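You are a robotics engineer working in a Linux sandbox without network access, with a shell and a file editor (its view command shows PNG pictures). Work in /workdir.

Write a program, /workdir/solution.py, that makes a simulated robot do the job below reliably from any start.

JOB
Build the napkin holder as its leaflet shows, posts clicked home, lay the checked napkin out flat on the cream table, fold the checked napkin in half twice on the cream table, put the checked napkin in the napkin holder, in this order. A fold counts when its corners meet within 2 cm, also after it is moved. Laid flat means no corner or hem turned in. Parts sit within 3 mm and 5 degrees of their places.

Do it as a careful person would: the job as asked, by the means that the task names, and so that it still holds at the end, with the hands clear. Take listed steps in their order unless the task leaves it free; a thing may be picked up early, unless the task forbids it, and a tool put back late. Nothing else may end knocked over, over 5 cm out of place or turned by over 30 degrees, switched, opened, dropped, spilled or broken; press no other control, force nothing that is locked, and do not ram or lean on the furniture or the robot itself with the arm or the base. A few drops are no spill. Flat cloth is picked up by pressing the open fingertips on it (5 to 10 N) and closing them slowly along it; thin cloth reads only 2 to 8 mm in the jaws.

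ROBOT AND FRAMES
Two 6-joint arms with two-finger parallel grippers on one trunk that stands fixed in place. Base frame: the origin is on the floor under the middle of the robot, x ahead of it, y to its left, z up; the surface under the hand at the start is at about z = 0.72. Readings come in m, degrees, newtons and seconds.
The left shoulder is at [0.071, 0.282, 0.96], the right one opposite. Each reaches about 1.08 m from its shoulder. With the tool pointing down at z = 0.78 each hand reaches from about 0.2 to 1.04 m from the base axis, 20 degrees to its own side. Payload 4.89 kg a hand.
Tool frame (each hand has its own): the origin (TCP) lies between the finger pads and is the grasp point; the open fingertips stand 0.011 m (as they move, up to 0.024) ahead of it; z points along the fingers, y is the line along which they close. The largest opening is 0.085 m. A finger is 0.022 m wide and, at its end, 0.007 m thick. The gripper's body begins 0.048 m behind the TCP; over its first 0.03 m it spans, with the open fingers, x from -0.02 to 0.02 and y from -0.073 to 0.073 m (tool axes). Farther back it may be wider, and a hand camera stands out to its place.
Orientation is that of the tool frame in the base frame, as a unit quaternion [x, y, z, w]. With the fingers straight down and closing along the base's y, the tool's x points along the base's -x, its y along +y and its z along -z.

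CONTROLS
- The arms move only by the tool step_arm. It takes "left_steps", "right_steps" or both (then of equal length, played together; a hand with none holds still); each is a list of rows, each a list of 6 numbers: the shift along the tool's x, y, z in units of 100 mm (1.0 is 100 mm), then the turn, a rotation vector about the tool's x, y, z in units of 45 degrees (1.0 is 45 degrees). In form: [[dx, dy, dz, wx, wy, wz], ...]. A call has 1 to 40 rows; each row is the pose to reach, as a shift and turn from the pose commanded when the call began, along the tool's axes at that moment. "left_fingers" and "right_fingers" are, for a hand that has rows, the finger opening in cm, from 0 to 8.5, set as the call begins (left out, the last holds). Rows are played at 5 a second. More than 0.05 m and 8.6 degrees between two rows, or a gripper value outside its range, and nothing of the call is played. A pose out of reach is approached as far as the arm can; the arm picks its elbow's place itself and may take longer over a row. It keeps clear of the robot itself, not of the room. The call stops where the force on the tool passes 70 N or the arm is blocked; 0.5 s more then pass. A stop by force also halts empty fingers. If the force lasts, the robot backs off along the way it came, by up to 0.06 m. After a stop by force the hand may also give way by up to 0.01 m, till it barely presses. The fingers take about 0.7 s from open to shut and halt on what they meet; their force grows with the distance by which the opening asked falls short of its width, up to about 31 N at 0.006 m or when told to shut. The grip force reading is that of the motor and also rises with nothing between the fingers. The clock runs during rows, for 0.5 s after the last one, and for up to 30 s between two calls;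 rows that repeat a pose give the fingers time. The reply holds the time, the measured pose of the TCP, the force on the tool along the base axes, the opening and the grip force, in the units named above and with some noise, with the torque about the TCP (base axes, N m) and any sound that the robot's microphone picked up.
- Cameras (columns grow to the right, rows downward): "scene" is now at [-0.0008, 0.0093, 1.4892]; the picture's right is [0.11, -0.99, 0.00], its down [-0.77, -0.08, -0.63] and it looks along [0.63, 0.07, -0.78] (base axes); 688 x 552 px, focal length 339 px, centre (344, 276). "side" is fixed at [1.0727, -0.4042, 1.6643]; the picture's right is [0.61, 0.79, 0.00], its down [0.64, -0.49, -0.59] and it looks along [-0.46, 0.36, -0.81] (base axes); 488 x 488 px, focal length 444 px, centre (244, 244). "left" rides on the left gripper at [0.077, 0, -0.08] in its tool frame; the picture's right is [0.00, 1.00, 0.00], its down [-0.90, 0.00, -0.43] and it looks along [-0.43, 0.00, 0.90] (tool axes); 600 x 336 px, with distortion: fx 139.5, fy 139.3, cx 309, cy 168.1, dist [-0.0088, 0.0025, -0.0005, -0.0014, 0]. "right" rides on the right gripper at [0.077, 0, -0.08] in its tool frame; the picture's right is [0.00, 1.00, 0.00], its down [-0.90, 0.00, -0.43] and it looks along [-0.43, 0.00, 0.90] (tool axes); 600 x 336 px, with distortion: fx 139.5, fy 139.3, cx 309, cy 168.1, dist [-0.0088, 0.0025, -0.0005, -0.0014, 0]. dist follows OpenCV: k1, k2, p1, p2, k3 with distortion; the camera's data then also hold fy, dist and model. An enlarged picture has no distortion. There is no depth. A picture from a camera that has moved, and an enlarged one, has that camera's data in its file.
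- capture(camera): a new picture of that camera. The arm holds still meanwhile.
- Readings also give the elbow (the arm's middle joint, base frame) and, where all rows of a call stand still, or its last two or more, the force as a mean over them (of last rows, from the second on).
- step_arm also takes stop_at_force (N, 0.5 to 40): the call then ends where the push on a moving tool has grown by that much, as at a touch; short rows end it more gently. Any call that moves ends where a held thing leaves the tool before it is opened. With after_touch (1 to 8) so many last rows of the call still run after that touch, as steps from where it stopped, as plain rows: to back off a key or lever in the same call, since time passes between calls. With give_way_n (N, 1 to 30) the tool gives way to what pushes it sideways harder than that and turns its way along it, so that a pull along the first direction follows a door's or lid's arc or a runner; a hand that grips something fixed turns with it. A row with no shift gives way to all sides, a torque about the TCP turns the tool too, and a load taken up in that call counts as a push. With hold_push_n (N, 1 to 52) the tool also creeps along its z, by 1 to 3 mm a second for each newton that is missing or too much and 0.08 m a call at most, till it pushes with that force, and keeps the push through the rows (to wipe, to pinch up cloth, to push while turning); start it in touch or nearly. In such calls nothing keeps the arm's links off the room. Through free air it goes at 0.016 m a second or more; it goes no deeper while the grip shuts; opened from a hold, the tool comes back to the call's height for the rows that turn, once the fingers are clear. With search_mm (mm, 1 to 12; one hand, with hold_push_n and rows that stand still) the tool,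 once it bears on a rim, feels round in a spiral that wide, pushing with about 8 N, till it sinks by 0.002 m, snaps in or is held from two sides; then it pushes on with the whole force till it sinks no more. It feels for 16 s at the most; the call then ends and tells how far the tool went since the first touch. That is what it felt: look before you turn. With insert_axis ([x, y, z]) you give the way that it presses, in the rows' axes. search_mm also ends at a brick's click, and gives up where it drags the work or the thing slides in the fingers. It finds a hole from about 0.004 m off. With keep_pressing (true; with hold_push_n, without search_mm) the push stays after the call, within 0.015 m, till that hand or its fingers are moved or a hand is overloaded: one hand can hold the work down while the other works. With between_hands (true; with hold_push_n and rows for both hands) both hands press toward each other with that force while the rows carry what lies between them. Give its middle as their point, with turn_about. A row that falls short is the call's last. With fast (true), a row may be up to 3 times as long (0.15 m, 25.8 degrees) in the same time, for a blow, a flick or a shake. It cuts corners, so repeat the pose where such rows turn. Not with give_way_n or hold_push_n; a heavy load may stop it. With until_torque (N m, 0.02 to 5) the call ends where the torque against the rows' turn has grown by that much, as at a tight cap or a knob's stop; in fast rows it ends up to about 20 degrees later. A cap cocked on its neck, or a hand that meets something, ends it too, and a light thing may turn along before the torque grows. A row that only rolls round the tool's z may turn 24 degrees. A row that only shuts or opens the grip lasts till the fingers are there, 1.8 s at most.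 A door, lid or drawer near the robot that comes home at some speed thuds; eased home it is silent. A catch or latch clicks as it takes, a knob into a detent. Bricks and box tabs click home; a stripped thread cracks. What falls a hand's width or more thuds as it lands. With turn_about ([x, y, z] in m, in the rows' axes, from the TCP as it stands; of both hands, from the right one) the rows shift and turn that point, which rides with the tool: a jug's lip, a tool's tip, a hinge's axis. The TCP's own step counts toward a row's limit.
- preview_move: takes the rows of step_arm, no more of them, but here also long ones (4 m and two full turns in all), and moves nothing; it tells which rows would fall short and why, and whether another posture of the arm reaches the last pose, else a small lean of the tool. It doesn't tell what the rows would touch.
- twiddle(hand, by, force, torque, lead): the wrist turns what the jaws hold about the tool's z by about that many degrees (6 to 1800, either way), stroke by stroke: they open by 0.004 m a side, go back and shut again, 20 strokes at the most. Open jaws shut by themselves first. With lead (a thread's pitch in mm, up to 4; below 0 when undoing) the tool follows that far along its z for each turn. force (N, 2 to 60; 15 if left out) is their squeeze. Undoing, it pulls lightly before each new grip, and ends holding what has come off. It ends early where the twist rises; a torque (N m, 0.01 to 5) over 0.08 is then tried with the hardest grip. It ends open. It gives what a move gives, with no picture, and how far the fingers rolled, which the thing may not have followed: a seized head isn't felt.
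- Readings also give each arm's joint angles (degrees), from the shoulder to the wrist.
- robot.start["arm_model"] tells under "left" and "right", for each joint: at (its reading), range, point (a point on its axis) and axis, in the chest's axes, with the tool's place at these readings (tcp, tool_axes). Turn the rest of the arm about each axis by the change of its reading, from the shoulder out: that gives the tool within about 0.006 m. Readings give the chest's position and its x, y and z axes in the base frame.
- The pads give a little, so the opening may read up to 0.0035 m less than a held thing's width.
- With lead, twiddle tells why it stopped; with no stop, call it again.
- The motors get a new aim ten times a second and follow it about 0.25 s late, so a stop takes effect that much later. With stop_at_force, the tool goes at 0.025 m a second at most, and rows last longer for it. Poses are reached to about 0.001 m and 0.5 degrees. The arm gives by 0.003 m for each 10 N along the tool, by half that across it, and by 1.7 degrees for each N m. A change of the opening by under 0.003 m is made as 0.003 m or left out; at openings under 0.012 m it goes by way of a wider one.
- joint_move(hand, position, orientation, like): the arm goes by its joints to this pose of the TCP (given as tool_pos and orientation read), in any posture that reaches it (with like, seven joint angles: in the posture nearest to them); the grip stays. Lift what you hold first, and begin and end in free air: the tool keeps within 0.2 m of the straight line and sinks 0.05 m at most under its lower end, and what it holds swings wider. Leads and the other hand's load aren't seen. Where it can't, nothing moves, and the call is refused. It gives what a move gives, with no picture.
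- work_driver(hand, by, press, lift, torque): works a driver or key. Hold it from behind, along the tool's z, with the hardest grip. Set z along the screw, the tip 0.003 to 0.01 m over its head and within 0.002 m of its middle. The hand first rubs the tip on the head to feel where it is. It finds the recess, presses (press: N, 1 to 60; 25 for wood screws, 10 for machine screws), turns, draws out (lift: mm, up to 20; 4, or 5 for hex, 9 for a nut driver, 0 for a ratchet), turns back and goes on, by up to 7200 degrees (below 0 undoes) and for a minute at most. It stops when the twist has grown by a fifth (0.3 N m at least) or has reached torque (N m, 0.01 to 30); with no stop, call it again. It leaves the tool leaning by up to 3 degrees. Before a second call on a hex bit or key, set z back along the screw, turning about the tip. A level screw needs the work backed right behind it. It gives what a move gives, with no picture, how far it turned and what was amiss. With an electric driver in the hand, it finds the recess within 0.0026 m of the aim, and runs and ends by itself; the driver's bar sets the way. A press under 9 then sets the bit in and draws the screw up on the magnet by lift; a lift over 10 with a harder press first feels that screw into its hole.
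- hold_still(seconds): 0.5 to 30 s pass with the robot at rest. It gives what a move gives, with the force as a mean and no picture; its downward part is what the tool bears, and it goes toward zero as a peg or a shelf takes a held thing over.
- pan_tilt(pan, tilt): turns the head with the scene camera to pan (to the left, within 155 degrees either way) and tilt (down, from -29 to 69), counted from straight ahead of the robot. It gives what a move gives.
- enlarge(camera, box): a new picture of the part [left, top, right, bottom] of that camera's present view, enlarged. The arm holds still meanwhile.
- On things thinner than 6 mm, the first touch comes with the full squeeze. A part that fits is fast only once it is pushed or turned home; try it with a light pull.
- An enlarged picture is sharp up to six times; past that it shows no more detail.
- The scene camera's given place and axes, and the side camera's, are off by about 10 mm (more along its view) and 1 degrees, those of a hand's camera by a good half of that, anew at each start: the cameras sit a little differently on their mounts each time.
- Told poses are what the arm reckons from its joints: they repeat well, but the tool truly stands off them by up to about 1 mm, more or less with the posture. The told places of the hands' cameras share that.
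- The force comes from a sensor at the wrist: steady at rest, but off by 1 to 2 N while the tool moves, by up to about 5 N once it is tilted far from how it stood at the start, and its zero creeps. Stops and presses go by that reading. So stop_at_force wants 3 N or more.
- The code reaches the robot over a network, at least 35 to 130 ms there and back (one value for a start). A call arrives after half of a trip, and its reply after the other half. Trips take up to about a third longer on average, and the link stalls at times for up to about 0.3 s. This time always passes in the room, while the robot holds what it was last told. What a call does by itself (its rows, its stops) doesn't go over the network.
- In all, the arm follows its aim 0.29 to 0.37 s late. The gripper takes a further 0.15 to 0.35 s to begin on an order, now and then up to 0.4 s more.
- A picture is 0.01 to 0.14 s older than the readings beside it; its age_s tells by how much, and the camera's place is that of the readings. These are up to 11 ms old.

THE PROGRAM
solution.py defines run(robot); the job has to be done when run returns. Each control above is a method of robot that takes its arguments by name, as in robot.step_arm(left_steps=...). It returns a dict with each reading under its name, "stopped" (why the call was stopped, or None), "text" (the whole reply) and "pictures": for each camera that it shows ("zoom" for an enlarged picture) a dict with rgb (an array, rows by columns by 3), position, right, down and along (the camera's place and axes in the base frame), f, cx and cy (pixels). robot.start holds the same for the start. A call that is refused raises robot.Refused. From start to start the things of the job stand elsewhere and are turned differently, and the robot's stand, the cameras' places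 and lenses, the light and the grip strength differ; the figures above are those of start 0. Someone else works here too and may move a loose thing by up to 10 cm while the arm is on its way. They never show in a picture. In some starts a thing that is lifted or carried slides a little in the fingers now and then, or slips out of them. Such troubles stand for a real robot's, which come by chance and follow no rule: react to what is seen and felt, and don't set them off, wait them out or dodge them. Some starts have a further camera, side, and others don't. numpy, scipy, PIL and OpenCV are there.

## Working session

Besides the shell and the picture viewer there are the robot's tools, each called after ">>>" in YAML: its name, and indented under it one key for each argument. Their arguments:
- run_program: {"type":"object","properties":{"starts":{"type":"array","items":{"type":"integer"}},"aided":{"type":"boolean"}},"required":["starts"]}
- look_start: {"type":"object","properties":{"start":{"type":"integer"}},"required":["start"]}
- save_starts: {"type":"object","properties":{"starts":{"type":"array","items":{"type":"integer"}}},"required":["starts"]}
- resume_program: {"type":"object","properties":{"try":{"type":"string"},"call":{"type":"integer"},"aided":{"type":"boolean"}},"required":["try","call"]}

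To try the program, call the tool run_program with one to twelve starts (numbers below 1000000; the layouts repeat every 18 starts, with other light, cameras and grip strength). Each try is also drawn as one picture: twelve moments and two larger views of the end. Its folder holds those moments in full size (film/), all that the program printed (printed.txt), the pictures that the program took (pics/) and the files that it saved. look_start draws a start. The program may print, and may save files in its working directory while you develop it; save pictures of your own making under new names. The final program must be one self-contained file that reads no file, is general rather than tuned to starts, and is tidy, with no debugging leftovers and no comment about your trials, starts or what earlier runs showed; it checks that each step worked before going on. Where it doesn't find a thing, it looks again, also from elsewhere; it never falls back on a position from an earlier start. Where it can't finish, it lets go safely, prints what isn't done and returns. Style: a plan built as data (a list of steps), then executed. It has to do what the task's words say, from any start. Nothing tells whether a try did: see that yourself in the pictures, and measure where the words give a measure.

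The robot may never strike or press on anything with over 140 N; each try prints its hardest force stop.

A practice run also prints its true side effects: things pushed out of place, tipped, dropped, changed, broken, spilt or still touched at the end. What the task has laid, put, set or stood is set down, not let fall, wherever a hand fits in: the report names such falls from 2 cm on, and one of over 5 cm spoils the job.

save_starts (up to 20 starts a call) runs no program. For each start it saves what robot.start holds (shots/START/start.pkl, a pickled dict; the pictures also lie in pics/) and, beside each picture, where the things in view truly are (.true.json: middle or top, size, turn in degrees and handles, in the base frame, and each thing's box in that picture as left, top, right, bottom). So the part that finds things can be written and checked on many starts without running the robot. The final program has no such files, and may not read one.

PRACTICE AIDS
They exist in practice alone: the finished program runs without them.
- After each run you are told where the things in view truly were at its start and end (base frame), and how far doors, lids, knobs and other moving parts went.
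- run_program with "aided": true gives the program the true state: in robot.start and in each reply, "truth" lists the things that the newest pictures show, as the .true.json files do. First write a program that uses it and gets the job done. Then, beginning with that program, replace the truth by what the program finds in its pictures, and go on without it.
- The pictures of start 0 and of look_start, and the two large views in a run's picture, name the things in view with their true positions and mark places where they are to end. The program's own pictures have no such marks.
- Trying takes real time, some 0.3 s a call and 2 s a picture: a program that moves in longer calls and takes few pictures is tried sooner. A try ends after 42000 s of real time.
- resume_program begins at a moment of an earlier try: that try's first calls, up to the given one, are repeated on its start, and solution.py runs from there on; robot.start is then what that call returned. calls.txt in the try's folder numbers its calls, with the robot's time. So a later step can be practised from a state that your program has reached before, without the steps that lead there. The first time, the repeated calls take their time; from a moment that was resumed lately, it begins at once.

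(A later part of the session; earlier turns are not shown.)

```bash
cd /workdir; cat src/core.py src/eye.py src/outline.py src/main.py src/dev.py
```

```text
import collections
import functools
import itertools
import re

import cv2
import numpy as np
from scipy import ndimage, optimize
from scipy.spatial.transform import Rotation

HANDS = ("left", "right")
TABLE = 0.72
UP = np.array([0.0, 0.0, 1.0])
DOWN = np.diag([-1.0, 1.0, -1.0])
TIP = 0.024


class Trouble(Exception):
    """A step did not work out."""


# ---------------------------------------------------------------- geometry

def vec(*values):
    return np.array(values, float)


def norm(v):
    return float(np.linalg.norm(v))


def unit(v):
    return np.asarray(v, float) / max(norm(v), 1e-12)


def at_height(p, z):
    return vec(p[0], p[1], z)


def heading(v):
    return float(np.degrees(np.arctan2(v[1], v[0])))


def direction(degrees):
    return vec(np.cos(np.radians(degrees)), np.sin(np.radians(degrees)), 0)


def wrap(degrees, period=360.0):
    return (degrees + period / 2) % period - period / 2


def rotation(rotvec):
    return cv2.Rodrigues(np.asarray(rotvec, float))[0]


def turn(axis, degrees):
    return rotation(unit(axis) * np.radians(degrees))


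def pose(position, axes=None):
    frame = np.eye(4)
    frame[:3, 3] = position
    if axes is not None:
        frame[:3, :3] = axes
    return frame


def shifted(frame, shift):
    return pose(frame[:3, 3] + shift, frame[:3, :3])


def apply(frame, points):
    return np.asarray(points) @ frame[:3, :3].T + frame[:3, 3]


def facing(yaw, tilt=0.0, lean=0.0):
    """Tool axes: fingers down and the camera's back towards `yaw`; `tilt` swings the fingertips
    forward about the closing line, `lean` swings them to the left."""
    return turn(UP, yaw) @ turn((1, 0, 0), lean) @ turn((0, 1, 0), -tilt) @ DOWN


def swing_and_yaw(axes):
    pivot = np.cross(-UP, axes[:, 2])
    swing = unit(pivot) * np.arctan2(norm(pivot), -axes[2, 2])
    return swing, heading(-(rotation(-swing) @ axes)[:, 0])


# ---------------------------------------------------------------- the arms

class Arm:
    """Closed-form inverse kinematics of one arm, elbow up, from the robot's own arm model."""

    def __init__(self, name, start):
        model = start["arm_model"][name]
        points = np.array(model["point"]) + start["chest position"]
        across = unit(model["axis"][1])
        flat = [p - across * (p @ across) for p in points]
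        self.mirror = vec(1, -1 if name == "left" else 1, 1)
        self.root = points[0]
        self.upper, self.fore = norm(flat[3] - flat[1]), norm(flat[4] - flat[3])
        self.side = abs((points[5] - points[0]) @ across)
        self.wrist = abs((points[6] - points[5]) @ unit(model["axis"][5]))
        self.hand = abs((np.array(model["tcp"]) - model["point"][5]) @ unit(model["axis"][6]))
        self.limits = np.delete(np.array(model["range"]), 2, 0)

    def solve(self, frame):
        """Joint angles and the places of shoulder, elbow, forearm's end and two wrist joints."""
        x, z = frame[:3, 0] * self.mirror, frame[:3, 2] * self.mirror
        centre = (frame[:3, 3] - self.root) * self.mirror - z * self.hand
        if np.hypot(*centre[:2]) < self.side + 0.05:
            return None
        pan = heading(centre) - np.degrees(np.arcsin(self.side / np.hypot(*centre[:2])))
        out, across = direction(pan), direction(pan + 90)
        link = unit(np.cross(z, across))
        end = centre - link * self.wrist - across * self.side
        bend = (end @ end - self.upper ** 2 - self.fore ** 2) / (2 * self.upper * self.fore)
        if abs(bend) >= 1:
            return None
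        elbow = np.arccos(bend)
        lift = np.arctan2(end @ out, end[2]) - np.arctan2(self.fore * np.sin(elbow), self.upper + self.fore * bend)
        pitch = np.degrees(lift + elbow) - wrap(np.degrees(np.arctan2(link @ out, link[2])) - 90)
        roll = np.degrees(np.arctan2(np.cross(x, link) @ z, -x @ link))
        angles = vec(pan, np.degrees(lift), np.degrees(elbow), pitch, np.degrees(np.arccos(z @ across)), roll)
        knee = self.upper * (out * np.sin(lift) + UP * np.cos(lift))
        places = np.array([across * self.side, knee, end, end + across * self.side, centre])
        return angles, places * self.mirror + self.root

    def margin(self, frame):
        """Degrees left to the nearest joint limit or singular posture; below 0 if out of reach."""
        solution = self.solve(frame)
        if solution is None:
            return -90.0
        q = solution[0]
        return float(min((q - self.limits[:, 0]).min(), (self.limits[:, 1] - q).min(),
                         q[2] - 10, q[4] - 20, 160 - q[4]))

    def yaw(self, frame):
        """The tool's yaw, counted so that a straight change of it keeps the last joint in range."""
        yaw = swing_and_yaw(frame[:3, :3])[1]
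        solution = self.solve(frame)
        rough = heading(frame[:3, 3] - self.root) if solution is None else \
            (solution[0][0] - solution[0][5]) * self.mirror[1]
        return rough + wrap(yaw - rough)

    def line(self, begin, end):
        """The pose as a function of the share of the way, and the turn in degrees."""
        swings = [swing_and_yaw(f[:3, :3])[0] for f in (begin, end)]
        yaws = [self.yaw(f) for f in (begin, end)]

        def between(s):
            axes = rotation(swings[0] + s * (swings[1] - swings[0])) @ facing(yaws[0] + s * (yaws[1] - yaws[0]))
            return pose(begin[:3, 3] + s * (end[:3, 3] - begin[:3, 3]), axes)

        stops = [between(s)[:3, :3] for s in np.linspace(0, 1, 5)]
        return between, 4 * max(np.degrees(Rotation.from_matrix(a.T @ b).magnitude())
                                for a, b in zip(stops, stops[1:]))


class Rig:
    """The robot's calls, in poses of the base frame."""

    def __init__(self, robot):
        self.robot = robot
        self.state, self.snaps = dict(robot.start), 0
        self.arms = {hand: Arm(hand, robot.start) for hand in HANDS}

    def call(self, name, **arguments):
        reply = getattr(self.robot, name)(**arguments)
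        self.state.update(reply)
        self.snaps += bool(re.search(r"heard:.*(snap|click)", reply["text"]))
        return reply

    def tool(self, hand):
        return pose(self.state[hand + "_tool_pos"], Rotation.from_quat(self.state[hand + "_orientation"]).as_matrix())

    def place(self, hand):
        return np.array(self.state[hand + "_tool_pos"])

    def force(self, hand):
        return np.array(self.state[hand + "_ft_force"])

    def opening(self, hand):
        return self.state[hand + "_opening"]

    def rows(self, paths, speed):
        """Cut the hands' paths, which have equally many stops, into rows that they play together."""
        rows = {hand: [] for hand in paths}
        last = {hand: self.tool(hand) for hand in paths}
        for stops in zip(*paths.values()):
            goal = dict(zip(paths, stops))
            lines = {hand: self.arms[hand].line(last[hand], goal[hand]) for hand in paths}
            count = max(max(norm(goal[h][:3, 3] - last[h][:3, 3]) * 5 / speed, lines[h][1] / 8.2) for h in paths)
            count = max(1, int(np.ceil(count - 0.02)))
            for hand in paths:
                rows[hand] += [lines[hand][0](k / count) for k in range(1, count + 1)]
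            last = goal
        return rows

    def follow(self, paths, speed=0.24, fingers=None, rest=0, **options):
        """Move along straight pieces at `speed` (m/s); `fingers` is an opening in m."""
        rows = self.rows(paths, speed)
        rows = {hand: frames + frames[-1:] * rest for hand, frames in rows.items()}
        origin = {hand: self.tool(hand) for hand in paths}
        for first in range(0, len(next(iter(rows.values()))), 40):
            arguments = dict(options)
            for hand, frames in rows.items():
                steps = [np.linalg.inv(origin[hand]) @ frame for frame in frames[first:first + 40]]
                arguments[hand + "_steps"] = [
                    np.r_[s[:3, 3] * 10, Rotation.from_matrix(s[:3, :3]).as_rotvec() * 4 / np.pi].tolist()
                    for s in steps]
                origin[hand] = origin[hand] @ steps[-1]
                if fingers is not None:
                    arguments[hand + "_fingers"] = 100 * float(fingers)
            reply = self.call("step_arm", **arguments)
            if reply["stopped"]:
                break
        return reply

    def move(self, hand, *stops, **options):
        return self.follow({hand: stops}, **options)

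    def nudge(self, hand, shift, **options):
        return self.move(hand, shifted(self.tool(hand), shift), **options)

    def stay(self, hands, rows=2, fingers=None, **options):
        for hand in [hands] if isinstance(hands, str) else hands:
            options[hand + "_steps"] = [[0.0] * 6] * rows
            if fingers is not None:
                options[hand + "_fingers"] = 100 * float(fingers)
        return self.call("step_arm", **options)


# ---------------------------------------------------------------- pictures

class View:
    """An undistorted picture; `frame` holds the camera's place and its right, down and along axes."""

    def __init__(self, picture, trim=np.eye(4), white=None):
        self.rgb, self.white = picture["rgb"], white
        self.told = camera_frame(picture)
        self.frame = self.told @ trim
        self.f, self.centre = picture["f"], vec(picture["cx"], picture["cy"]) - 0.5
        self.logs = np.log(cv2.GaussianBlur(self.rgb.astype(np.float32), (0, 0), 0.7) + 12)
        self.fingers = []

    @property
    def place(self):
        return self.frame[:3, 3]

    def project(self, points):
        local = (np.asarray(points) - self.place) @ self.frame[:3, :3]
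        return self.centre + self.f * local[..., :2] / np.maximum(local[..., 2:], 1e-4)

    def scale(self, points):
        """Pixels to the metre at these points."""
        return self.f / np.maximum((points - self.place) @ self.frame[:3, 2], 0.02)

    def sample(self, pixels, image=None):
        """Colours at the pixels; NaN outside the picture."""
        image = self.rgb.astype(np.float32) if image is None else image
        grid = pixels.astype(np.float32).reshape(len(pixels), -1, 2)
        colours = cv2.remap(image, grid, None, cv2.INTER_LINEAR, borderValue=(np.nan,) * 3)
        return colours.reshape(pixels.shape[:-1] + image.shape[2:])


def camera_frame(picture):
    axes = np.column_stack([picture["right"], picture["down"], picture["along"]])
    return pose(picture["position"], Rotation.from_matrix(axes).as_matrix())


class Eye:
    """The camera on one hand; `trim` corrects its told place and `white` is the table's tint in it."""

    def __init__(self, rig, hand):
        self.rig, self.hand = rig, hand
        self.lens = View(rig.robot.start["pictures"][hand])
        self.mount = np.linalg.inv(rig.tool(hand)) @ self.lens.told
        self.trim, self.white = np.eye(4), None

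    def look(self, points=None):
        """An enlarged picture that takes in the points as far as it can, or else the whole view."""
        tool, size = self.rig.tool(self.hand), vec(*self.lens.rgb.shape[1::-1])
        low, high = vec(0, 0), size
        if points is not None:
            self.lens.frame = tool @ self.mount @ self.trim
            pixels = self.lens.project(points).clip(0, size)
            low, high = pixels.min(0), pixels.max(0)
        half = np.maximum((high - low) / 2, 24)
        middle = ((low + high) / 2).clip(half, size - half)
        box = np.r_[np.floor(middle - half), np.ceil(middle + half)].astype(int).tolist()
        picture = self.rig.call("enlarge", camera=self.hand, box=box)["pictures"]["zoom"]
        # The camera's place is reckoned from the tool's reading, so that the two can't disagree.
        place = self.rig.place(self.hand) + camera_frame(picture)[:3, :3] @ self.mount[:3, :3].T @ self.mount[:3, 3]
        view = View({**picture, "position": place}, self.trim, self.white)
        view.fingers = [(fingers_shape(round(self.rig.opening(self.hand), 3)), tool)]
        if self.white is None:
            view.white = self.white = table_white(view)
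        return view

    def aim(self, target, distance, axes, slope=0.2):
        """The tool pose with these axes whose camera sees the target, at that slope towards the fingers."""
        return pose(target - axes @ (unit((-slope, 0, 1)) * distance + self.mount[:3, 3]), axes)


# ---------------------------------------------------------------- the napkin's outline

SIDE, CHECK = 0.328, 0.082


class Outline:
    """The napkin as it lies, seen from above: `mask` and `stripes` are maps on the plan."""

    def __init__(self, plan, mask, stripes):
        contours, _ = cv2.findContours(mask.astype(np.uint8), cv2.RETR_EXTERNAL, cv2.CHAIN_APPROX_NONE)
        rim = ndimage.gaussian_filter1d(plan.places(max(contours, key=len)[:, 0, ::-1]), 1.0, axis=0, mode="wrap")
        along = np.cumsum(np.linalg.norm(rim - np.roll(rim, 1, 0), axis=1))
        self.rim = np.column_stack([np.interp(np.arange(along[0], along[-1], 0.002), along, v) for v in rim.T])
        self.plan, self.mask, self.stripes = plan, mask, stripes & mask
        self.middle = plan.places(np.argwhere(mask).mean(0))
        self.share = mask.sum() * plan.cell ** 2 / SIDE ** 2
        self.depths = (ndimage.distance_transform_edt(mask) - ndimage.distance_transform_edt(~mask)) * plan.cell

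    def depth(self, points):
        """How far the points lie inside the outline."""
        return ndimage.map_coordinates(self.depths, self.plan.cells(np.atleast_2d(points)).T, order=1, mode="nearest")

    def tips(self):
        """The outline's sharp points, as (place, way out, sharpness from 0 to 1)."""
        before, after = (np.roll(self.rim, shift, 0) - self.rim for shift in (18, -18))
        angles = np.abs(wrap(np.degrees(np.arctan2(before[:, 1], before[:, 0]) - np.arctan2(after[:, 1], after[:, 0]))))
        sharp = (angles == ndimage.minimum_filter1d(angles, 21, mode="wrap")) & (angles < 150)
        sharp &= self.depth(self.rim + (before + after) / 2) > 0
        return [(self.rim[k], -unit(unit(before[k]) + unit(after[k])), float(ramp(angles[k], 150, 100)))
                for k in np.flatnonzero(sharp)]

    def hemness(self, first, second):
        """How much the line between two points looks like a hem: at the rim, and in line with the stripes near it."""
        line = np.linspace(first, second, 20)
        rows, columns = np.gradient(cv2.GaussianBlur(self.stripes.astype(np.float32), (0, 0), 1.5))
        slopes = (rows + 1j * columns)[self.stripes]
        offsets = self.plan.places(np.argwhere(self.stripes))[:, None] - line
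        slopes = slopes[np.linalg.norm(offsets, axis=2).min(1) < 0.1]
        in_line = np.abs(slopes) @ np.cos(4 * (np.angle(slopes) - np.radians(heading(second - first))))
        return (np.mean(np.abs(self.depth(line)) < 0.012) + in_line / (np.abs(slopes).sum() + 1)) / 2

    def band(self, angle):
        """The middle of the napkin along that heading if its hems ran across it, and how well the stripes agree."""
        normal = direction(angle)
        rim = (self.rim - self.middle) @ normal
        stripes = (self.plan.places(np.argwhere(self.stripes)) - self.middle) @ normal
        spare = (SIDE - np.ptp(rim)) / 2
        middles = (rim.max() + rim.min()) / 2 + np.linspace(-1, 1, 41) * max(spare, 0)

        def near(values, line):
            return np.exp(-((values - middles[:, None] - line) / 0.005) ** 2).sum(1)

        scores = sum(near(stripes, k * CHECK) for k in (-1, 0, 1)) + sum(near(rim, k * SIDE / 2) for k in (-1, 1))
        return scores.max() * ramp(spare, -0.02, -0.003), angle, middles[scores.argmax()]

    def corners(self):
        """Where the four corners would be, in turn, if nothing were turned in."""
        first = max(self.band(angle) for angle in np.arange(0, 180, 1.5))
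        first = max(self.band(first[1] + angle) for angle in np.arange(-1, 1.1, 0.5))
        second = max(self.band(first[1] + 90 + angle) for angle in np.arange(-8, 8.1, 0.5))
        normals = np.array([direction(first[1]), direction(second[1]), UP])
        return np.array([self.middle + np.linalg.solve(normals, (first[2] + a * SIDE / 2, second[2] + b * SIDE / 2, 0))
                         for a, b in ((1, 1), (-1, 1), (-1, -1), (1, -1))])

    def gaps(self):
        """Points along the hems' proper places, corners first, as (distance from the cloth, point, way out)."""
        centre, found = self.corners.mean(0), []
        for share, (corner, following) in itertools.product(np.arange(8) / 8, zip(self.corners, np.roll(self.corners, -1, 0))):
            point = corner + share * (following - corner)
            out = unit((corner + following) / 2 - centre) if share else unit(corner - centre)
            nearest = self.rim[np.linalg.norm(self.rim - point, axis=1).argmin()]
            found.append((-self.depth(point)[0], point, unit(out * 0.008 + point - nearest)))
        return found

    @property
    def roughly_square(self):
        return self.share > 0.72 and inside(self.corners, self.rim).min() > -0.022

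    @property
    def flat(self):
        return self.share > 0.95 and max(gap for gap, _, _ in self.gaps()) < 0.012

    def box(self):
        """The middle of the smallest rectangle around the outline and its two sides as vectors, the longer first."""
        corners = self.plan.places(cv2.boxPoints(cv2.minAreaRect(self.plan.cells(self.rim).astype(np.float32))))
        return corners.mean(0), *sorted((corners[1] - corners[0], corners[2] - corners[1]), key=norm, reverse=True)

    def measures(self, length, width):
        """Is it a rectangle of about that size?"""
        _, long, short = self.box()
        return (-0.022 < norm(long) - length < 0.02 and -0.022 < norm(short) - width < 0.02
                and self.share * SIDE ** 2 > 0.85 * norm(long) * norm(short))


def blueness(view, points):
    """How much bluer than the table the points look; NaN where they are out of the picture or behind the fingers."""
    red, _, blue = cv2.split(view.logs - view.white.astype(np.float32))
    rays = (points - view.place) @ view.fingers[0][1][:3, :3]
    return np.where(-rays[..., 0] < 0.65 * rays[..., 2], view.sample(view.project(points), blue - red), np.nan)


def trace(view, middle, allowed, height=TABLE):
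    """The napkin's outline, or None, and whether all of it shows. `allowed` tells at which points it may lie."""
    plan = Plan(middle, 0.45, 0.002, height + 0.003)
    places = plan.grid()
    blue = blueness(view, places)
    shown = np.isfinite(blue)
    blue = np.where(shown & allowed(places), blue, 0)
    core = ndimage.binary_opening(blue > 0.42, iterations=2)
    labels, count = ndimage.label(ndimage.binary_dilation(core, iterations=5))
    if not count:
        return None, False
    near = labels == 1 + ndimage.sum(core, labels, range(1, count + 1)).argmax()
    mask = ndimage.binary_fill_holes(ndimage.binary_closing(near & (blue > 0.15), iterations=2))
    mask = ndimage.binary_opening(mask)
    if mask.sum() * plan.cell ** 2 < 0.004:
        return None, False
    red = plan.draw(view, view.logs[..., 0])
    stripes = cv2.morphologyEx(np.nan_to_num(red), cv2.MORPH_TOPHAT, np.ones((7, 7))) > 0.25
    return Outline(plan, mask, stripes), bool(ndimage.binary_erosion(shown, iterations=3)[mask].all())


# ---------------------------------------------------------------- the plan

Step = collections.namedtuple("Step", "name action arguments recovery attempts")


def recover_part(bench):
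    sort_out_parts(bench)


def recover_napkin(bench):
    """Put the cloth down; tells the step to go back to if its folds are lost."""
    put_cloth_down(bench)
    return LAY_FLAT if bench.folds < 0 else None


def clear_hands(bench):
    for hand in HANDS:
        bench.park(hand)


LAY_FLAT = Step("lay the napkin out flat", lay_flat, (), recover_napkin, 2)
PLAN = [
    Step("find the base and its parts", get_bearings, (), None, 3),
    Step("click the far left post home", fit_part, (("post", 0),), recover_part, 5),
    Step("click the far right post home", fit_part, (("post", 3),), recover_part, 5),
    Step("click the near left post home", fit_part, (("post", 1),), recover_part, 5),
    Step("click the near right post home", fit_part, (("post", 2),), recover_part, 5),
    Step("slide the left slat in", fit_part, (LEFT_SLAT,), recover_part, 5),
    Step("slide the right slat in", fit_part, (RIGHT_SLAT,), recover_part, 5),
    Step("slide the near slat in", fit_part, (NEAR_SLAT,), recover_part, 5),
    Step("slide the far slat in", fit_part, (FAR_SLAT,), recover_part, 5),
    Step("make room for the napkin", make_room, (), None, 3),
    LAY_FLAT,
    Step("fold the napkin in half", fold_once, (), recover_napkin, 5),
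    Step("fold the napkin in half again", fold_again, (), recover_napkin, 5),
    Step("put the napkin in the holder", put_away, (), recover_napkin, 4),
    Step("take the hands away", clear_hands, (), None, 2),
]


def run(robot):
    bench, failures, index, recovery = Bench(robot), collections.Counter(), 0, None
    while index < len(PLAN):
        step = PLAN[index]
        try:
            earlier, recovery = recovery and recovery(bench), None
            if earlier:
                index = PLAN.index(earlier)
                continue
            note('STEP', step.name, round(time.time() - T0))
            step.action(bench, *step.arguments)
            index += 1
        except (Trouble, robot.Refused) as trouble:
            print(f"{step.name}: {trouble}")
            note('TROUBLE', trouble)
            failures[index] += 1
            recovery = step.recovery
            if failures[index] >= step.attempts:
                print("Not done:", "; ".join(step.name for step in PLAN[index:]))
                return
    print("Done.", round(time.time() - T0))
import os, time, pickle
np.set_printoptions(precision=4, suppress=True, linewidth=150)
START = int(os.getcwd().split('start')[-1].split('_')[0]) if 'start' in os.getcwd() else -1
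T0 = time.time()
_call = Rig.call
def _logged(self, name, **k):
    r = _call(self, name, **k)
    self.n = getattr(self, 'n', 0) + 1
    extra = [l for l in r['text'].split('\n') if not l.startswith(('t:', 'left_', 'right_', 'chest', 'head', 'left j', 'right j')) and 'times; it has' not in l]
    with open('log.txt', 'a') as f:
        f.write(f"#{self.n} t={self.state['t']} real={time.time()-T0:.0f} {name} " + str({a: (len(b) if a.endswith('_steps') else b) for a, b in k.items()}) + ''.join(
            f" | {h[0]} {self.state[h+'_tool_pos']} F{self.state[h+'_ft_force']} o={self.state[h+'_opening']} g={self.state[h+'_gripper_force']}" for h in HANDS if h + '_steps' in k) + ' ' + ' / '.join(extra) + '\n')
    return r
Rig.call = _logged
def note(*a):
    with open('log.txt', 'a') as f:
        print('   >>', *a, file=f)
def truth(rig, name):
    return [t for t in rig.state.get('truth', []) if t['name'] == name]
def snap(rig, cam, p, rad, tag):
    "dev picture about world point p"
    if cam in HANDS:
        c = dict(f=139.5, cx=309, cy=168); d = apply(np.linalg.inv(rig.tool(cam)), p) - vec(.077, 0, -.08)
        v = vec(d[1], d @ vec(-.903, 0, -.43), d @ vec(-.43, 0, .903)); W, H = 600, 336
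    else:
        if not hasattr(rig, 'sc') or rig.sc[0] != rig.state['head pan, tilt']:
            rig.sc = rig.state['head pan, tilt'], rig.call('capture', camera='scene')['pictures']['scene']
        c = rig.sc[1]; d = p - c['position']; v = vec(d @ c['right'], d @ c['down'], d @ c['along']); H, W = c['rgb'].shape[:2]
    u = c['cx'] + c['f'] * v[0] / v[2]; w = c['cy'] + c['f'] * v[1] / v[2]; r = c['f'] * rad / v[2]
    rx = min(r * W / H, W / 2); r = min(r, H / 2); u = np.clip(u, rx, W - rx); w = np.clip(w, r, H - r)
    pic = rig.call('enlarge', camera=cam, box=[int(u - rx), int(w - r), int(u + rx), int(w + r)])['pictures']['zoom']
    cv2.imwrite(f's{rig.n:03d}_{tag}.png', pic['rgb'][:, :, ::-1])
    return pic
def dbg(view, tag, *things):
    global DBG
    DBG = globals().get('DBG', 0) + 1
    k = 2 if tag == 'stock' else 1
    im = cv2.resize(view.rgb, None, fx=k, fy=k, interpolation=cv2.INTER_CUBIC)
    for shape, frame in things:
        for p in visible_edges(view, shape, frame, [t for t in things if t[0] is not shape])[1]:
            cv2.circle(im, (int((p[0] * k + (k - 1) / 2) * 8), int((p[1] * k + (k - 1) / 2) * 8)), 5, (0, 255, 0), -1, cv2.LINE_AA, 3)
    cv2.imwrite(f'd{DBG:03d}_{tag}.jpg', im[:, :, ::-1])
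    pickle.dump((dict(rgb=view.rgb, told=view.told, frame=view.frame, f=view.f, centre=view.centre, white=view.white, fingers=[(s.boxes, f) for s, f in view.fingers]), [(s.boxes, f) for s, f in things]), open(f'd{DBG:03d}_{tag}.pkl', 'wb'))
    note('pic', DBG, tag)
LAST = {}
def _px(napkin, p):
    c = napkin.plan.cells(p); return int((napkin.plan.count - c[1]) * 2), int((napkin.plan.count - c[0]) * 2)
def dbg_cloth(bench, view, napkin, whole):
    global DBG
    DBG = globals().get('DBG', 0) + 1
    t = truth(bench.rig, 'checked napkin'); t = t[0] if t else None
    pickle.dump((dict(rgb=view.rgb, told=view.told, frame=view.frame, f=view.f, centre=view.centre, white=view.white, fingers=[(s.boxes, f) for s, f in view.fingers]), []), open(f'd{DBG:03d}_cloth.pkl', 'wb'))
    pickle.dump(dict(truth=t, table=bench.table, holder=bench.holder, spot=bench.spot, trail=bench.trail, back=(bench.back, bench.back_end), middle=None if napkin is None else napkin.middle, call=bench.rig.n), open(f'd{DBG:03d}_state.pk', 'wb'))
    if napkin is None:
        cv2.imwrite(f'c{DBG:03d}.jpg', view.rgb[:, :, ::-1]); return note('pic', DBG, 'no napkin')
    im = np.nan_to_num(napkin.plan.draw(view, view.rgb.astype(np.float32)))[::-1, ::-1, ::-1].astype(np.uint8)
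    im = cv2.resize(im, None, fx=2, fy=2, interpolation=cv2.INTER_CUBIC)
    for p in napkin.rim[::3]: cv2.circle(im, _px(napkin, p), 1, (0, 255, 255), -1)
    sq = napkin.share > 0.6
    if sq: cv2.polylines(im, [np.array([_px(napkin, p) for p in napkin.corners])], True, (0, 160, 0), 1)
    for k, p in enumerate(t['own_corners'] if t else []): cv2.circle(im, _px(napkin, np.array(p)), 5, (0, 0, 255), 2); cv2.putText(im, str(k), _px(napkin, np.array(p) + (0.01, 0, 0)), 0, 0.6, (0, 0, 255), 2)
    _, a, b = napkin.box()
    text = f"#{bench.rig.n} a={napkin.share:.3f} box={norm(a):.3f}x{norm(b):.3f}" + (f" gap={max(g[0] for g in napkin.gaps()):.3f} sq={int(napkin.roughly_square)}" if sq else '') + (f" open={t['lies_open']} top={t['top_z']}" if t else '')
    u, v = _px(napkin, napkin.middle); u, v = np.clip(u, 270, 630), np.clip(v, 270, 630)
    LAST.update(im=im, napkin=napkin, name=f'c{DBG:03d}.jpg', crop=(slice(v - 270, v + 270), slice(u - 270, u + 270)))
    cv2.putText(im, text, (u - 268, v + 262), 0, 0.48, (0, 0, 0), 3); cv2.putText(im, text, (u - 268, v + 262), 0, 0.48, (255, 255, 255), 1)
    cv2.imwrite(LAST['name'], im[LAST['crop']])
    c = np.array(t['own_corners']) if t else None
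    note('cloth', DBG, text, '' if whole else 'CUT', '' if t is None else f"d={[round(1000 * norm(c[i] - c[j])) for i, j in ((0, 1), (1, 2), (2, 3), (3, 0), (0, 2), (1, 3))]} z={(1000 * (c[:, 2] - TABLE)).round().astype(int).tolist()}")
def dbg_plan(tag, tools):
    for hand, T in tools.items():
        p = apply(T, UP * 0.02); y = T[:3, 1] * (0.008 if tag == 'sweep' else 0.028)
        if LAST:
            cv2.line(LAST['im'], _px(LAST['napkin'], p - y), _px(LAST['napkin'], p + y), (255, 0, 255) if hand == 'left' else (0, 255, 0), 3)
            cv2.imwrite(LAST['name'], LAST['im'][LAST['crop']])
    note(tag, [(h[0], T[:2, 3].round(3).tolist(), round(swing_and_yaw(T[:3, :3])[1]), round(np.degrees(np.arccos(min(1, -T[2, 2]))))) for h, T in tools.items()])
def dbg_map(free):
    cv2.imwrite('map.png', cv2.resize(free[::-1, ::-1].astype(np.uint8) * 255, None, fx=2, fy=2, interpolation=cv2.INTER_NEAREST))
```

```bash
cd /workdir; cat src/bench.py src/find.py
```

```text
# ---------------------------------------------------------------- the work place and the ways through it

def block(middle, half, axes=None):
    return pose(middle, axes), np.asarray(half, float)


def block_of(shape, frame):
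    return frame @ pose(shape.middle), shape.half


def room_around(balls, blocks):
    """The least distance between balls, rows of (middle, radius), and blocks."""
    frames, halves = np.array([b[0] for b in blocks]), np.array([b[1] for b in blocks])
    beyond = np.abs((balls[:, :3] - frames[:, None, :3, 3]) @ frames[:, :3, :3]) - halves[:, None]
    return float((np.linalg.norm(np.maximum(beyond, 0), axis=2) + np.minimum(beyond.max(2), 0) - balls[:, 3]).min())


@functools.cache
def hand_balls(opening):
    """Balls that fill the hand and its camera; the larger ones are oversized to keep them farther off."""
    tip, y = tip_reach(opening), opening / 2
    half = [(x, y + 0.0035, tip - z, 0.0035) for x in (-0.008, 0, 0.008) for z in (0.003, 0.011)]
    half += [(x, y + 0.007, tip - z, 0.007) for x in (-0.004, 0.004) for z in (0.021, 0.033)]
    half += [(0, y + 0.016, tip - 0.052, 0.016), (0, 0.045 + opening / 8, -0.064, 0.024), (0, 0.015, -0.068, 0.024)]
    middle = [(0, 0, -0.105, 0.048), (0, 0, -0.15, 0.052), (0, 0, -0.2, 0.055), (0.083, 0, -0.09, 0.027)]
    return np.array(half + [(x, -y, z, r) for x, y, z, r in half] + middle)


class Part:
    def __init__(self, shape, frame):
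        self.shape, self.frame = shape, frame

    @property
    def place(self):
        return self.frame[:3, 3]


class Load:
    """A part in a hand: `frame` is its frame in the tool's, `origin` where it was taken from."""

    def __init__(self, part, hand, grip, frame):
        self.shape, self.origin, self.hand, self.grip, self.frame = part.shape, part.frame, hand, grip, frame

    def tool(self, frame):
        """The tool pose that puts the part in that frame."""
        return frame @ np.linalg.inv(self.frame)


class Bench:
    """What is known of the table and the things on it; moves the hands past them."""

    def __init__(self, robot):
        self.rig = Rig(robot)
        self.eyes = {hand: Eye(self.rig, hand) for hand in HANDS}
        self.holder = self.table = self.heap = self.load = None
        self.back, self.back_end = 2.0, 2.0
        self.spot = self.napkin = None
        self.folds, self.trail = 0, None
        self.fitted, self.loose, self.clicked = {}, [], set()

    def things(self, skip=None):
        """The plate and the parts, as (shape, frame)."""
        if self.holder is None:
            return []
        return ([(PLATE, self.holder)] + [(shape, self.holder @ SEATS[seat]) for seat, shape in self.fitted.items()]
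                + [(part.shape, part.frame) for part in self.loose if part is not skip])

    def blocks(self, skip=None):
        """All that the hands have to miss: table, trunk, whatever stands behind the work, and the things."""
        lean = turn((0, 1, 0), 30)
        blocks = [block((1, 0, TABLE - 1), (2, 2, 1)), block((-0.2, 0, 0.5), (0.3, 0.5, 0.58)),
                  block(vec(self.back, self.back_end - 2, TABLE) + lean[:, 0], (1, 2, 0.33), lean)]
        blocks += [block_of(SLAB if shape is PLATE else shape, frame) for shape, frame in self.things(skip)]
        if self.holder is not None:
            blocks += [(self.holder @ pose(peg), vec(0.004, 0.004, 0.009)) for peg in PEGS]
        return blocks + ([] if self.heap is None else [self.heap])

    def room(self, hand, tool, opening, blocks, loaded=False):
        """The least distance of hand and wrist from the blocks; below 0 also where the arm can't take the pose."""
        arm = self.rig.arms[hand]
        if arm.margin(tool) < 4:
            return -1.0
        balls = hand_balls(round(opening, 3)).copy()
        if loaded and self.load is not None and self.load.hand == hand:
            balls = np.r_[balls, np.c_[apply(self.load.frame, self.load.shape.corners), np.full(8, 0.005)]]
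        balls[:, :3] = apply(tool, balls[:, :3])
        other_arm = block(arm.root * (1, -1, 1) + (0.09, 0, 0.24), (0.13, 0.14, 0.35))
        return room_around(np.r_[balls, np.c_[arm.solve(tool)[1][2:], np.full(3, 0.075)]], blocks + [other_arm])

    def passable(self, hand, stops, blocks):
        for begin, end in zip(stops, stops[1:]):
            between, angle = self.rig.arms[hand].line(begin, end)
            count = 2 + int(max(norm(end[:3, 3] - begin[:3, 3]) / 0.04, angle / 8))
            if min(self.room(hand, between(k / count), 0.06, blocks, True) for k in range(1, count)) < 0:
                return False
        return True

    def travel(self, hand, goal, fingers=None, speed=0.24):
        """Up, across and down to the goal, by the lowest way that is free."""
        here, blocks, root = self.rig.tool(hand), self.blocks(), self.rig.arms[hand].root
        for height, drawn_in in itertools.product((0.83, 0.92, 1.05), (False, True)):
            stops = [shifted(frame, UP * max(0, height - frame[2, 3])) for frame in (here, goal)]
            if drawn_in:
                out = heading(stops[0][:3, 3] + stops[1][:3, 3] - 2 * root)
                yaw = sum(self.rig.arms[hand].yaw(frame) for frame in stops) / 2
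                stops.insert(1, pose(at_height(root + direction(out) * 0.5, height + 0.05), facing(yaw)))
            if self.passable(hand, stops, blocks):
                break
        else:
            raise Trouble(f"no free way for the {hand} hand")
        stops = [b for a, b in zip([here] + stops, stops + [goal]) if not np.allclose(a, b)]
        reply = self.rig.move(hand, *stops or [goal], fingers=fingers, speed=speed)
        if reply["stopped"] or norm(self.rig.place(hand) - goal[:3, 3]) > 0.01:
            raise Trouble(f"the {hand} hand did not get there: {reply['stopped']}")

    def park(self, hand):
        side = 1 if hand == "left" else -1
        spot = vec(0.33, side * 0.75, 1.08)
        if norm(self.rig.place(hand) - spot) > 0.05:
            self.travel(hand, pose(spot, facing(side * 20)))

    def take_over(self, hand):
        """Get the other arm out of this one's way."""
        self.park(HANDS[hand == "left"])

    def viewpoint(self, hand, target, distance, yaw=0.0):
        """A pose from which the hand's camera sees the target from as straight above as the arm allows."""
        out, blocks = heading(target - self.rig.arms[hand].root), self.blocks()
        for lean in (-10, 0, 10, 20, 30, 40, 50):
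            tool = self.eyes[hand].aim(target, distance, turn(direction(out - 90), lean) @ facing(yaw))
            if self.room(hand, tool, 0.085, blocks) > 0.02:
                return tool
        return None

    def view(self, hand, points, distance, yaw=0.0):
        """Go and look at the points from above."""
        tool = self.viewpoint(hand, np.mean(points, axis=0), distance, yaw)
        if tool is None:
            raise Trouble(f"the {hand} hand's camera can't get there")
        self.take_over(hand)
        self.travel(hand, tool, fingers=0.085)
        return self.eyes[hand].look(points)

    def nearer_hand(self, place):
        return min(HANDS, key=lambda hand: abs(norm(at_height(place - self.rig.arms[hand].root, 0)) - 0.5))

    def supports(self, middle, half, cell):
        """Points of a grid about `middle` on the table or on the plate."""
        places = Plan(middle, half, cell).grid().reshape(-1, 3)
        places = places[inside(self.table, places) > -0.01]
        on_plate = np.abs(apply(np.linalg.inv(self.holder), places)[:, :2]).max(1) < SLAB.half[0]
        places[on_plate, 2] = self.holder[2, 3]
        return places


def area(middle, half, height=0.05):
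    """The corners of a box that stands on the table."""
    return at_height(middle, TABLE + height / 2) + SIGNS * (half, half, height / 2)


# ---------------------------------------------------------------- grips and regrips

SEATS = {("post", k): pose(PEGS[k] + UP * POST.half[2]) for k in range(4)}
SEATS |= {("slat", k): pose((PEGS[k] + PEGS[(k + 1) % 4]) / 2 + UP * 0.028, turn(UP, 90 * k)) for k in range(4)}
LEFT_SLAT, NEAR_SLAT, RIGHT_SLAT, FAR_SLAT = (("slat", k) for k in range(4))
SYMMETRIES = {POST: [pose((0, 0, 0), turn(UP, 90 * k)) for k in range(4)],
              SLAT: [np.diag([a, b, a * b, 1.0]) for a in (1, -1) for b in (1, -1)]}


class Grip:
    """A tool pose in a part's frame, as deep as the fingertips can go and stay within the part's outline."""

    def __init__(self, shape, closing, angle, shift=0.0, spare=0.003):
        y = np.eye(3)[closing]
        z = turn(y, angle) @ np.eye(3)[3 - closing]
        x, point = np.cross(y, z), vec(shift, 0, 0)
        ahead = np.abs(z) > 0.1
        depth = ((shape.half - spare - point * np.sign(z) - 0.011 * np.abs(x))[ahead] / np.abs(z[ahead])).min()
        self.frame = pose(point + z * (min(depth, 0.018) - TIP), np.column_stack([x, y, z]))
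        self.width, self.centred = 2 * shape.half[closing], shift == 0
        self.cost = 12 * abs(shift) + 40 * (spare - 0.003)
        ends = apply(np.linalg.inv(self.frame), shape.corners) - (0.077, 0, -0.08)
        self.cost += 0.6 * (np.degrees(np.arctan2(ends[:, 0], ends[:, 2])).max() > 21)


GRIPS = {POST: [Grip(POST, 1, quarter + angle) for quarter in (0, 90, 180, 270) for angle in (0, 20, 33, 45, 57, 70)],
         SLAT: [Grip(SLAT, 1, angle, shift, spare) for angle in (-40, -20, 0, 20, 40)
                for shift in (0, -0.03, 0.03, -0.06, 0.06) for spare in (0.006, 0.016)]}
PLAY = 0.011


def backed(tool, shape):
    """Where a hand waits and looks before it goes to that pose."""
    return shifted(tool, UP * (0.04 if shape is POST else 0.06) - tool[:3, 2] * 0.05)


def holds(bench, shape, frame, blocks, hands=HANDS):
    """The ways to hold a part that rests in that frame: (hand, grip) -> (cost, tool pose)."""
    found = {}
    for symmetry, grip in itertools.product(SYMMETRIES[shape], GRIPS[shape]):
        tool = frame @ symmetry @ grip.frame
        if abs(tool[2, 1]) > 0.3 or tool[2, 2] > -0.5:
            continue
        for hand in hands:
            arm, opening = bench.rig.arms[hand], grip.width + PLAY
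            margin = arm.margin(shifted(tool, UP * 0.1))
            if margin < 6 or bench.room(hand, tool, opening, blocks) < 0.001 or arm.margin(backed(tool, shape)) < 6:
                continue
            cost = (grip.cost + 1 + tool[2, 2] + max(0, 25 - margin) / 25 + 0.3 * (hand == "left")
                    + max(0, 0.012 - bench.room(hand, tool, opening, blocks[1:])) * 80)
            if cost < found.get((hand, grip), (np.inf,))[0]:
                found[hand, grip] = cost, tool
    return found


def best_leg(first, second):
    """The cheapest way to hold a part at both ends of a carry, as (cost, hand, grip, pick pose, put pose)."""
    legs = [(1 + first[key][0] + second[key][0], *key, first[key][1], second[key][1]) for key in first if key in second]
    return min(legs, key=lambda leg: leg[0], default=(np.inf,) + (None,) * 4)


def rests(bench, part, blocks):
    """Free frames in which the part could be put down for a new grip."""
    reach = norm(part.shape.half) + 0.03
    free = [place for place in bench.supports(bench.holder[:3, 3], 0.5, 0.05)
            if inside(bench.table, place) > reach and room_around(np.r_[place + UP * (reach + 0.002), reach][None], blocks) > 0
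            and room_around(np.r_[place + UP * 0.013, reach][None], blocks[1:3] + blocks[4:]) > 0
            and abs(np.abs(apply(np.linalg.inv(bench.holder), place)[:2]).max() - SLAB.half[0]) > reach]
    spots = []
    for place in sorted(free, key=lambda place: norm(place - part.place) + norm(place - bench.holder[:3, 3])):
        if len(spots) < 5 and all(norm(place - spot) > 0.12 for spot in spots):
            spots.append(place)
    kinds = [(np.eye(3), yaw) for yaw in range(0, 90 if part.shape is POST else 180, 30)]
    kinds += [(LYING, yaw) for yaw in range(0, 360, 30) if part.shape is POST]
    return [resting(part.shape, turn(UP, yaw) @ axes, spot) for spot in spots for axes, yaw in kinds]


def route(bench, part, goal):
    """The cheapest way to get the part to the goal, with up to two regrips: its cost, its first leg and
    whether that leg ends at the goal."""
    blocks = bench.blocks(skip=part)
    start, end = holds(bench, part.shape, part.frame, blocks), holds(bench, part.shape, goal, blocks)
    direct = best_leg(start, end)
    options = [(direct[0], direct, True)]
    if start and end and direct[0] > 4:
        stops = [holds(bench, part.shape, frame, blocks) for frame in rests(bench, part, blocks)]
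        lasts = [best_leg(stop, end)[0] for stop in stops]
        for stop, last in zip(stops, lasts):
            first = best_leg(start, stop)
            if first[0] < np.inf:
                last = min([last] + [best_leg(stop, other)[0] + more for other, more in zip(stops, lasts) if more < last])
                options.append((first[0] + last, first, False))
    return min(options, key=lambda option: option[0])


# ---------------------------------------------------------------- finding things

def ramp(values, zero, one):
    return np.clip((values - zero) / (one - zero), 0, 1)


def table_white(view):
    """The table's tint, taken from the brightest of what lies right below the camera."""
    colours = Plan(view.place, 0.5, 0.01).draw(view, view.logs).reshape(-1, 3)
    colours = colours[colours.max(1) < 5.55]
    white = np.median(colours[colours.sum(1) >= np.percentile(colours.sum(1), 85)], axis=0)
    return white - white.mean()


def colour_maps(view):
    """How much each pixel looks like the table, the plate, a post, a slat or the napkin."""
    red, green, blue = cv2.split(cv2.GaussianBlur(view.logs, (0, 0), 0.8) - view.white.astype(np.float32))
    warm, pink = red - blue, red + blue - 2 * green
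    light = green - np.percentile(green, 90)
    return {"table": ramp(abs(warm), 0.11, 0.06) * ramp(abs(pink), 0.08, 0.04) * ramp(light, -0.9, -0.6),
            PLATE: ramp(warm, -0.07, -0.13) * ramp(warm, -0.4, -0.3) * ramp(pink, -0.04, 0),
            POST: ramp(pink, 0.02, 0.07) * ramp(pink, 0.42, 0.32) * ramp(warm, -0.13, -0.03),
            SLAT: ramp(warm, 0.15, 0.28) * ramp(pink, 0.06, 0.01),
            "napkin": ramp(warm, -0.28, -0.38)}


class Plan:
    """A square map of a level plane; rows run along x and columns along y."""

    def __init__(self, middle, half, cell, z=TABLE):
        self.cell, self.count = cell, int(2 * half / cell)
        self.origin = vec(middle[0] - half, middle[1] - half, z)

    def places(self, cells):
        return self.origin + np.insert(np.asarray(cells, float), 2, 0, axis=-1) * self.cell

    def cells(self, places):
        return (np.asarray(places) - self.origin)[..., :2] / self.cell

    def grid(self):
        return self.places(np.indices((self.count,) * 2).transpose(1, 2, 0))

    def draw(self, view, image):
        return view.sample(view.project(self.grid()), image)


def lookup(view, mask, points, unseen):
    pixels = np.rint(view.project(points)).astype(int)
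    shown = ((pixels >= 0) & (pixels < mask.shape[::-1])).all(-1)
    return np.where(shown, mask[pixels[..., 1] * shown, pixels[..., 0] * shown], unseen)


def resting(shape, axes, place):
    """The frame of the shape with these axes as it rests on the given point."""
    return pose(place - UP * (shape.corners @ axes.T)[:, 2].min(), axes)


def match_outline(view, mask, shape, axes, places, yaws, backdrop=None):
    """The resting frame, over the places and yaws, whose outline best fits the mask, and its score."""
    half = np.abs(axes) @ shape.half
    spots = [np.linspace(-h + 0.002, h - 0.002, 2 if h < 0.01 else 3 if h < 0.05 else 7) for h in half[:2]]
    inner = np.array(list(itertools.product(*spots, (0.003, 2 * half[2] - 0.003))))
    gap = 0.004 + min(half[:2]) / 6
    rim = np.array([(x, side * (half[1] + gap), 0) for x in spots[0][::2] for side in (-1, 1)]
                   + [(side * (half[0] + gap), y, 0) for y in spots[1] for side in (-1, 1)])
    best = (-1.0, None)
    for yaw in yaws if len(places) else ():
        spin = turn(UP, yaw)
        around = places[:, None] + rim @ spin.T
        outer = np.minimum(lookup(view, mask, around, 0.3), lookup(view, mask, around + UP * 2 * half[2], 0.3))
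        if backdrop is not None:
            outer = np.maximum(outer, 1 - lookup(view, backdrop, around, 0.3))
        scores = lookup(view, mask, places[:, None] + inner @ spin.T, 0.4).mean(1) - 0.6 * outer.mean(1)
        if scores.max() > best[0]:
            best = (float(scores.max()), resting(shape, spin @ axes, places[scores.argmax()]))
    return best


def find_plate(view):
    """The frame of the middle of the plate's top, or None."""
    maps, plan = colour_maps(view), Plan(view.place, 0.9, 0.01)
    solid = cv2.blur(np.nan_to_num(plan.draw(view, maps[PLATE])), (13, 13)) > 0.75
    places = plan.places(np.argwhere(solid))
    for _ in range(3):
        score, frame = match_outline(view, maps[PLATE], SLAB, np.eye(3), places, range(0, 90, 5), maps["table"])
        if score < 0.3:
            break
        frame, share = best_around(lambda guess: fit_flat([view], PLATE, guess, (0.012, 0.008, 0.005, 0.003)), frame, 0.02)
        if share > 0.4:
            return frame
        places = places[np.linalg.norm(places - frame[:3, 3], axis=1) > 0.12]
    return None


def find_table(view, holder):
    """The corners, anticlockwise, of the part of the table top that reaches to just behind the plate."""
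    plan = Plan(holder[:3, 3], 0.9, 0.005)
    bare = ndimage.binary_opening(plan.draw(view, colour_maps(view)["table"]) > 0.5, iterations=3)
    bare[int(plan.cells(holder[:3, 3] + 0.32)[0]):] = False
    labels, _ = ndimage.label(bare)
    near = np.linalg.norm(plan.grid() - holder[:3, 3], axis=2) < 0.22
    cells = np.argwhere(np.isin(labels, labels[near & bare])).astype(np.float32)
    if len(cells) < 1000:
        raise Trouble("the table does not show")
    box = cv2.boxPoints(cv2.minAreaRect(cells))
    return plan.places(cv2.convexHull(box)[:, 0])


def inside(outline, points):
    """How far the points lie inside a convex outline that runs anticlockwise."""
    sides = np.roll(outline, -1, 0) - outline
    inward = np.cross(UP, sides / np.linalg.norm(sides, axis=1, keepdims=True))
    return ((np.asarray(points)[..., None, :] - outline) * inward).sum(-1).min(-1)


LYING, FLAT = turn((0, 1, 0), 90), turn((1, 0, 0), 90)
RESTS = {POST: [(LYING, range(yaw, yaw + 45, 9)) for yaw in (0, 45, 90, 135)] + [(np.eye(3), range(0, 90, 9))],
         SLAT: [(np.eye(3), range(0, 180, 3)), (FLAT, range(0, 180, 3))]}
END_FOR_END = pose(vec(0, 0, 0), turn((1, 0, 0), 180))


def find_parts(view, shape, places, count, others=()):
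    """Up to `count` parts of that shape resting on the places, as (frame, share of edges that match)."""
    mask, found = colour_maps(view)[shape], []

    def erase(thing, frame):
        outline = cv2.convexHull(view.project(apply(frame, thing.corners)).clip(-1e4, 1e4).astype(np.int32))
        cv2.fillConvexPoly(mask, outline, 0.15)

    for thing, frame in others:
        if thing is shape:
            erase(thing, frame)
    for _ in range(count + 2):
        places = places[lookup(view, mask, places + UP * 0.01, 0) > 0.4]
        fits = []
        for axes, yaws in RESTS[shape]:
            score, frame = match_outline(view, mask, shape, axes, places, yaws)
            for guess in ([frame, frame @ END_FOR_END] if shape is POST else [frame]) if score > 0.4 else ():
                fitted, share = fit_flat([view], shape, guess, others=others)
                fits.append((share + 0.5 * score, share, fitted))
        if not fits or len(found) == count:
            break
        _, share, frame = max(fits, key=lambda fit: fit[0])
        erase(shape, frame)
        if share > 0.3:
            found.append((frame, share))
    return found
```

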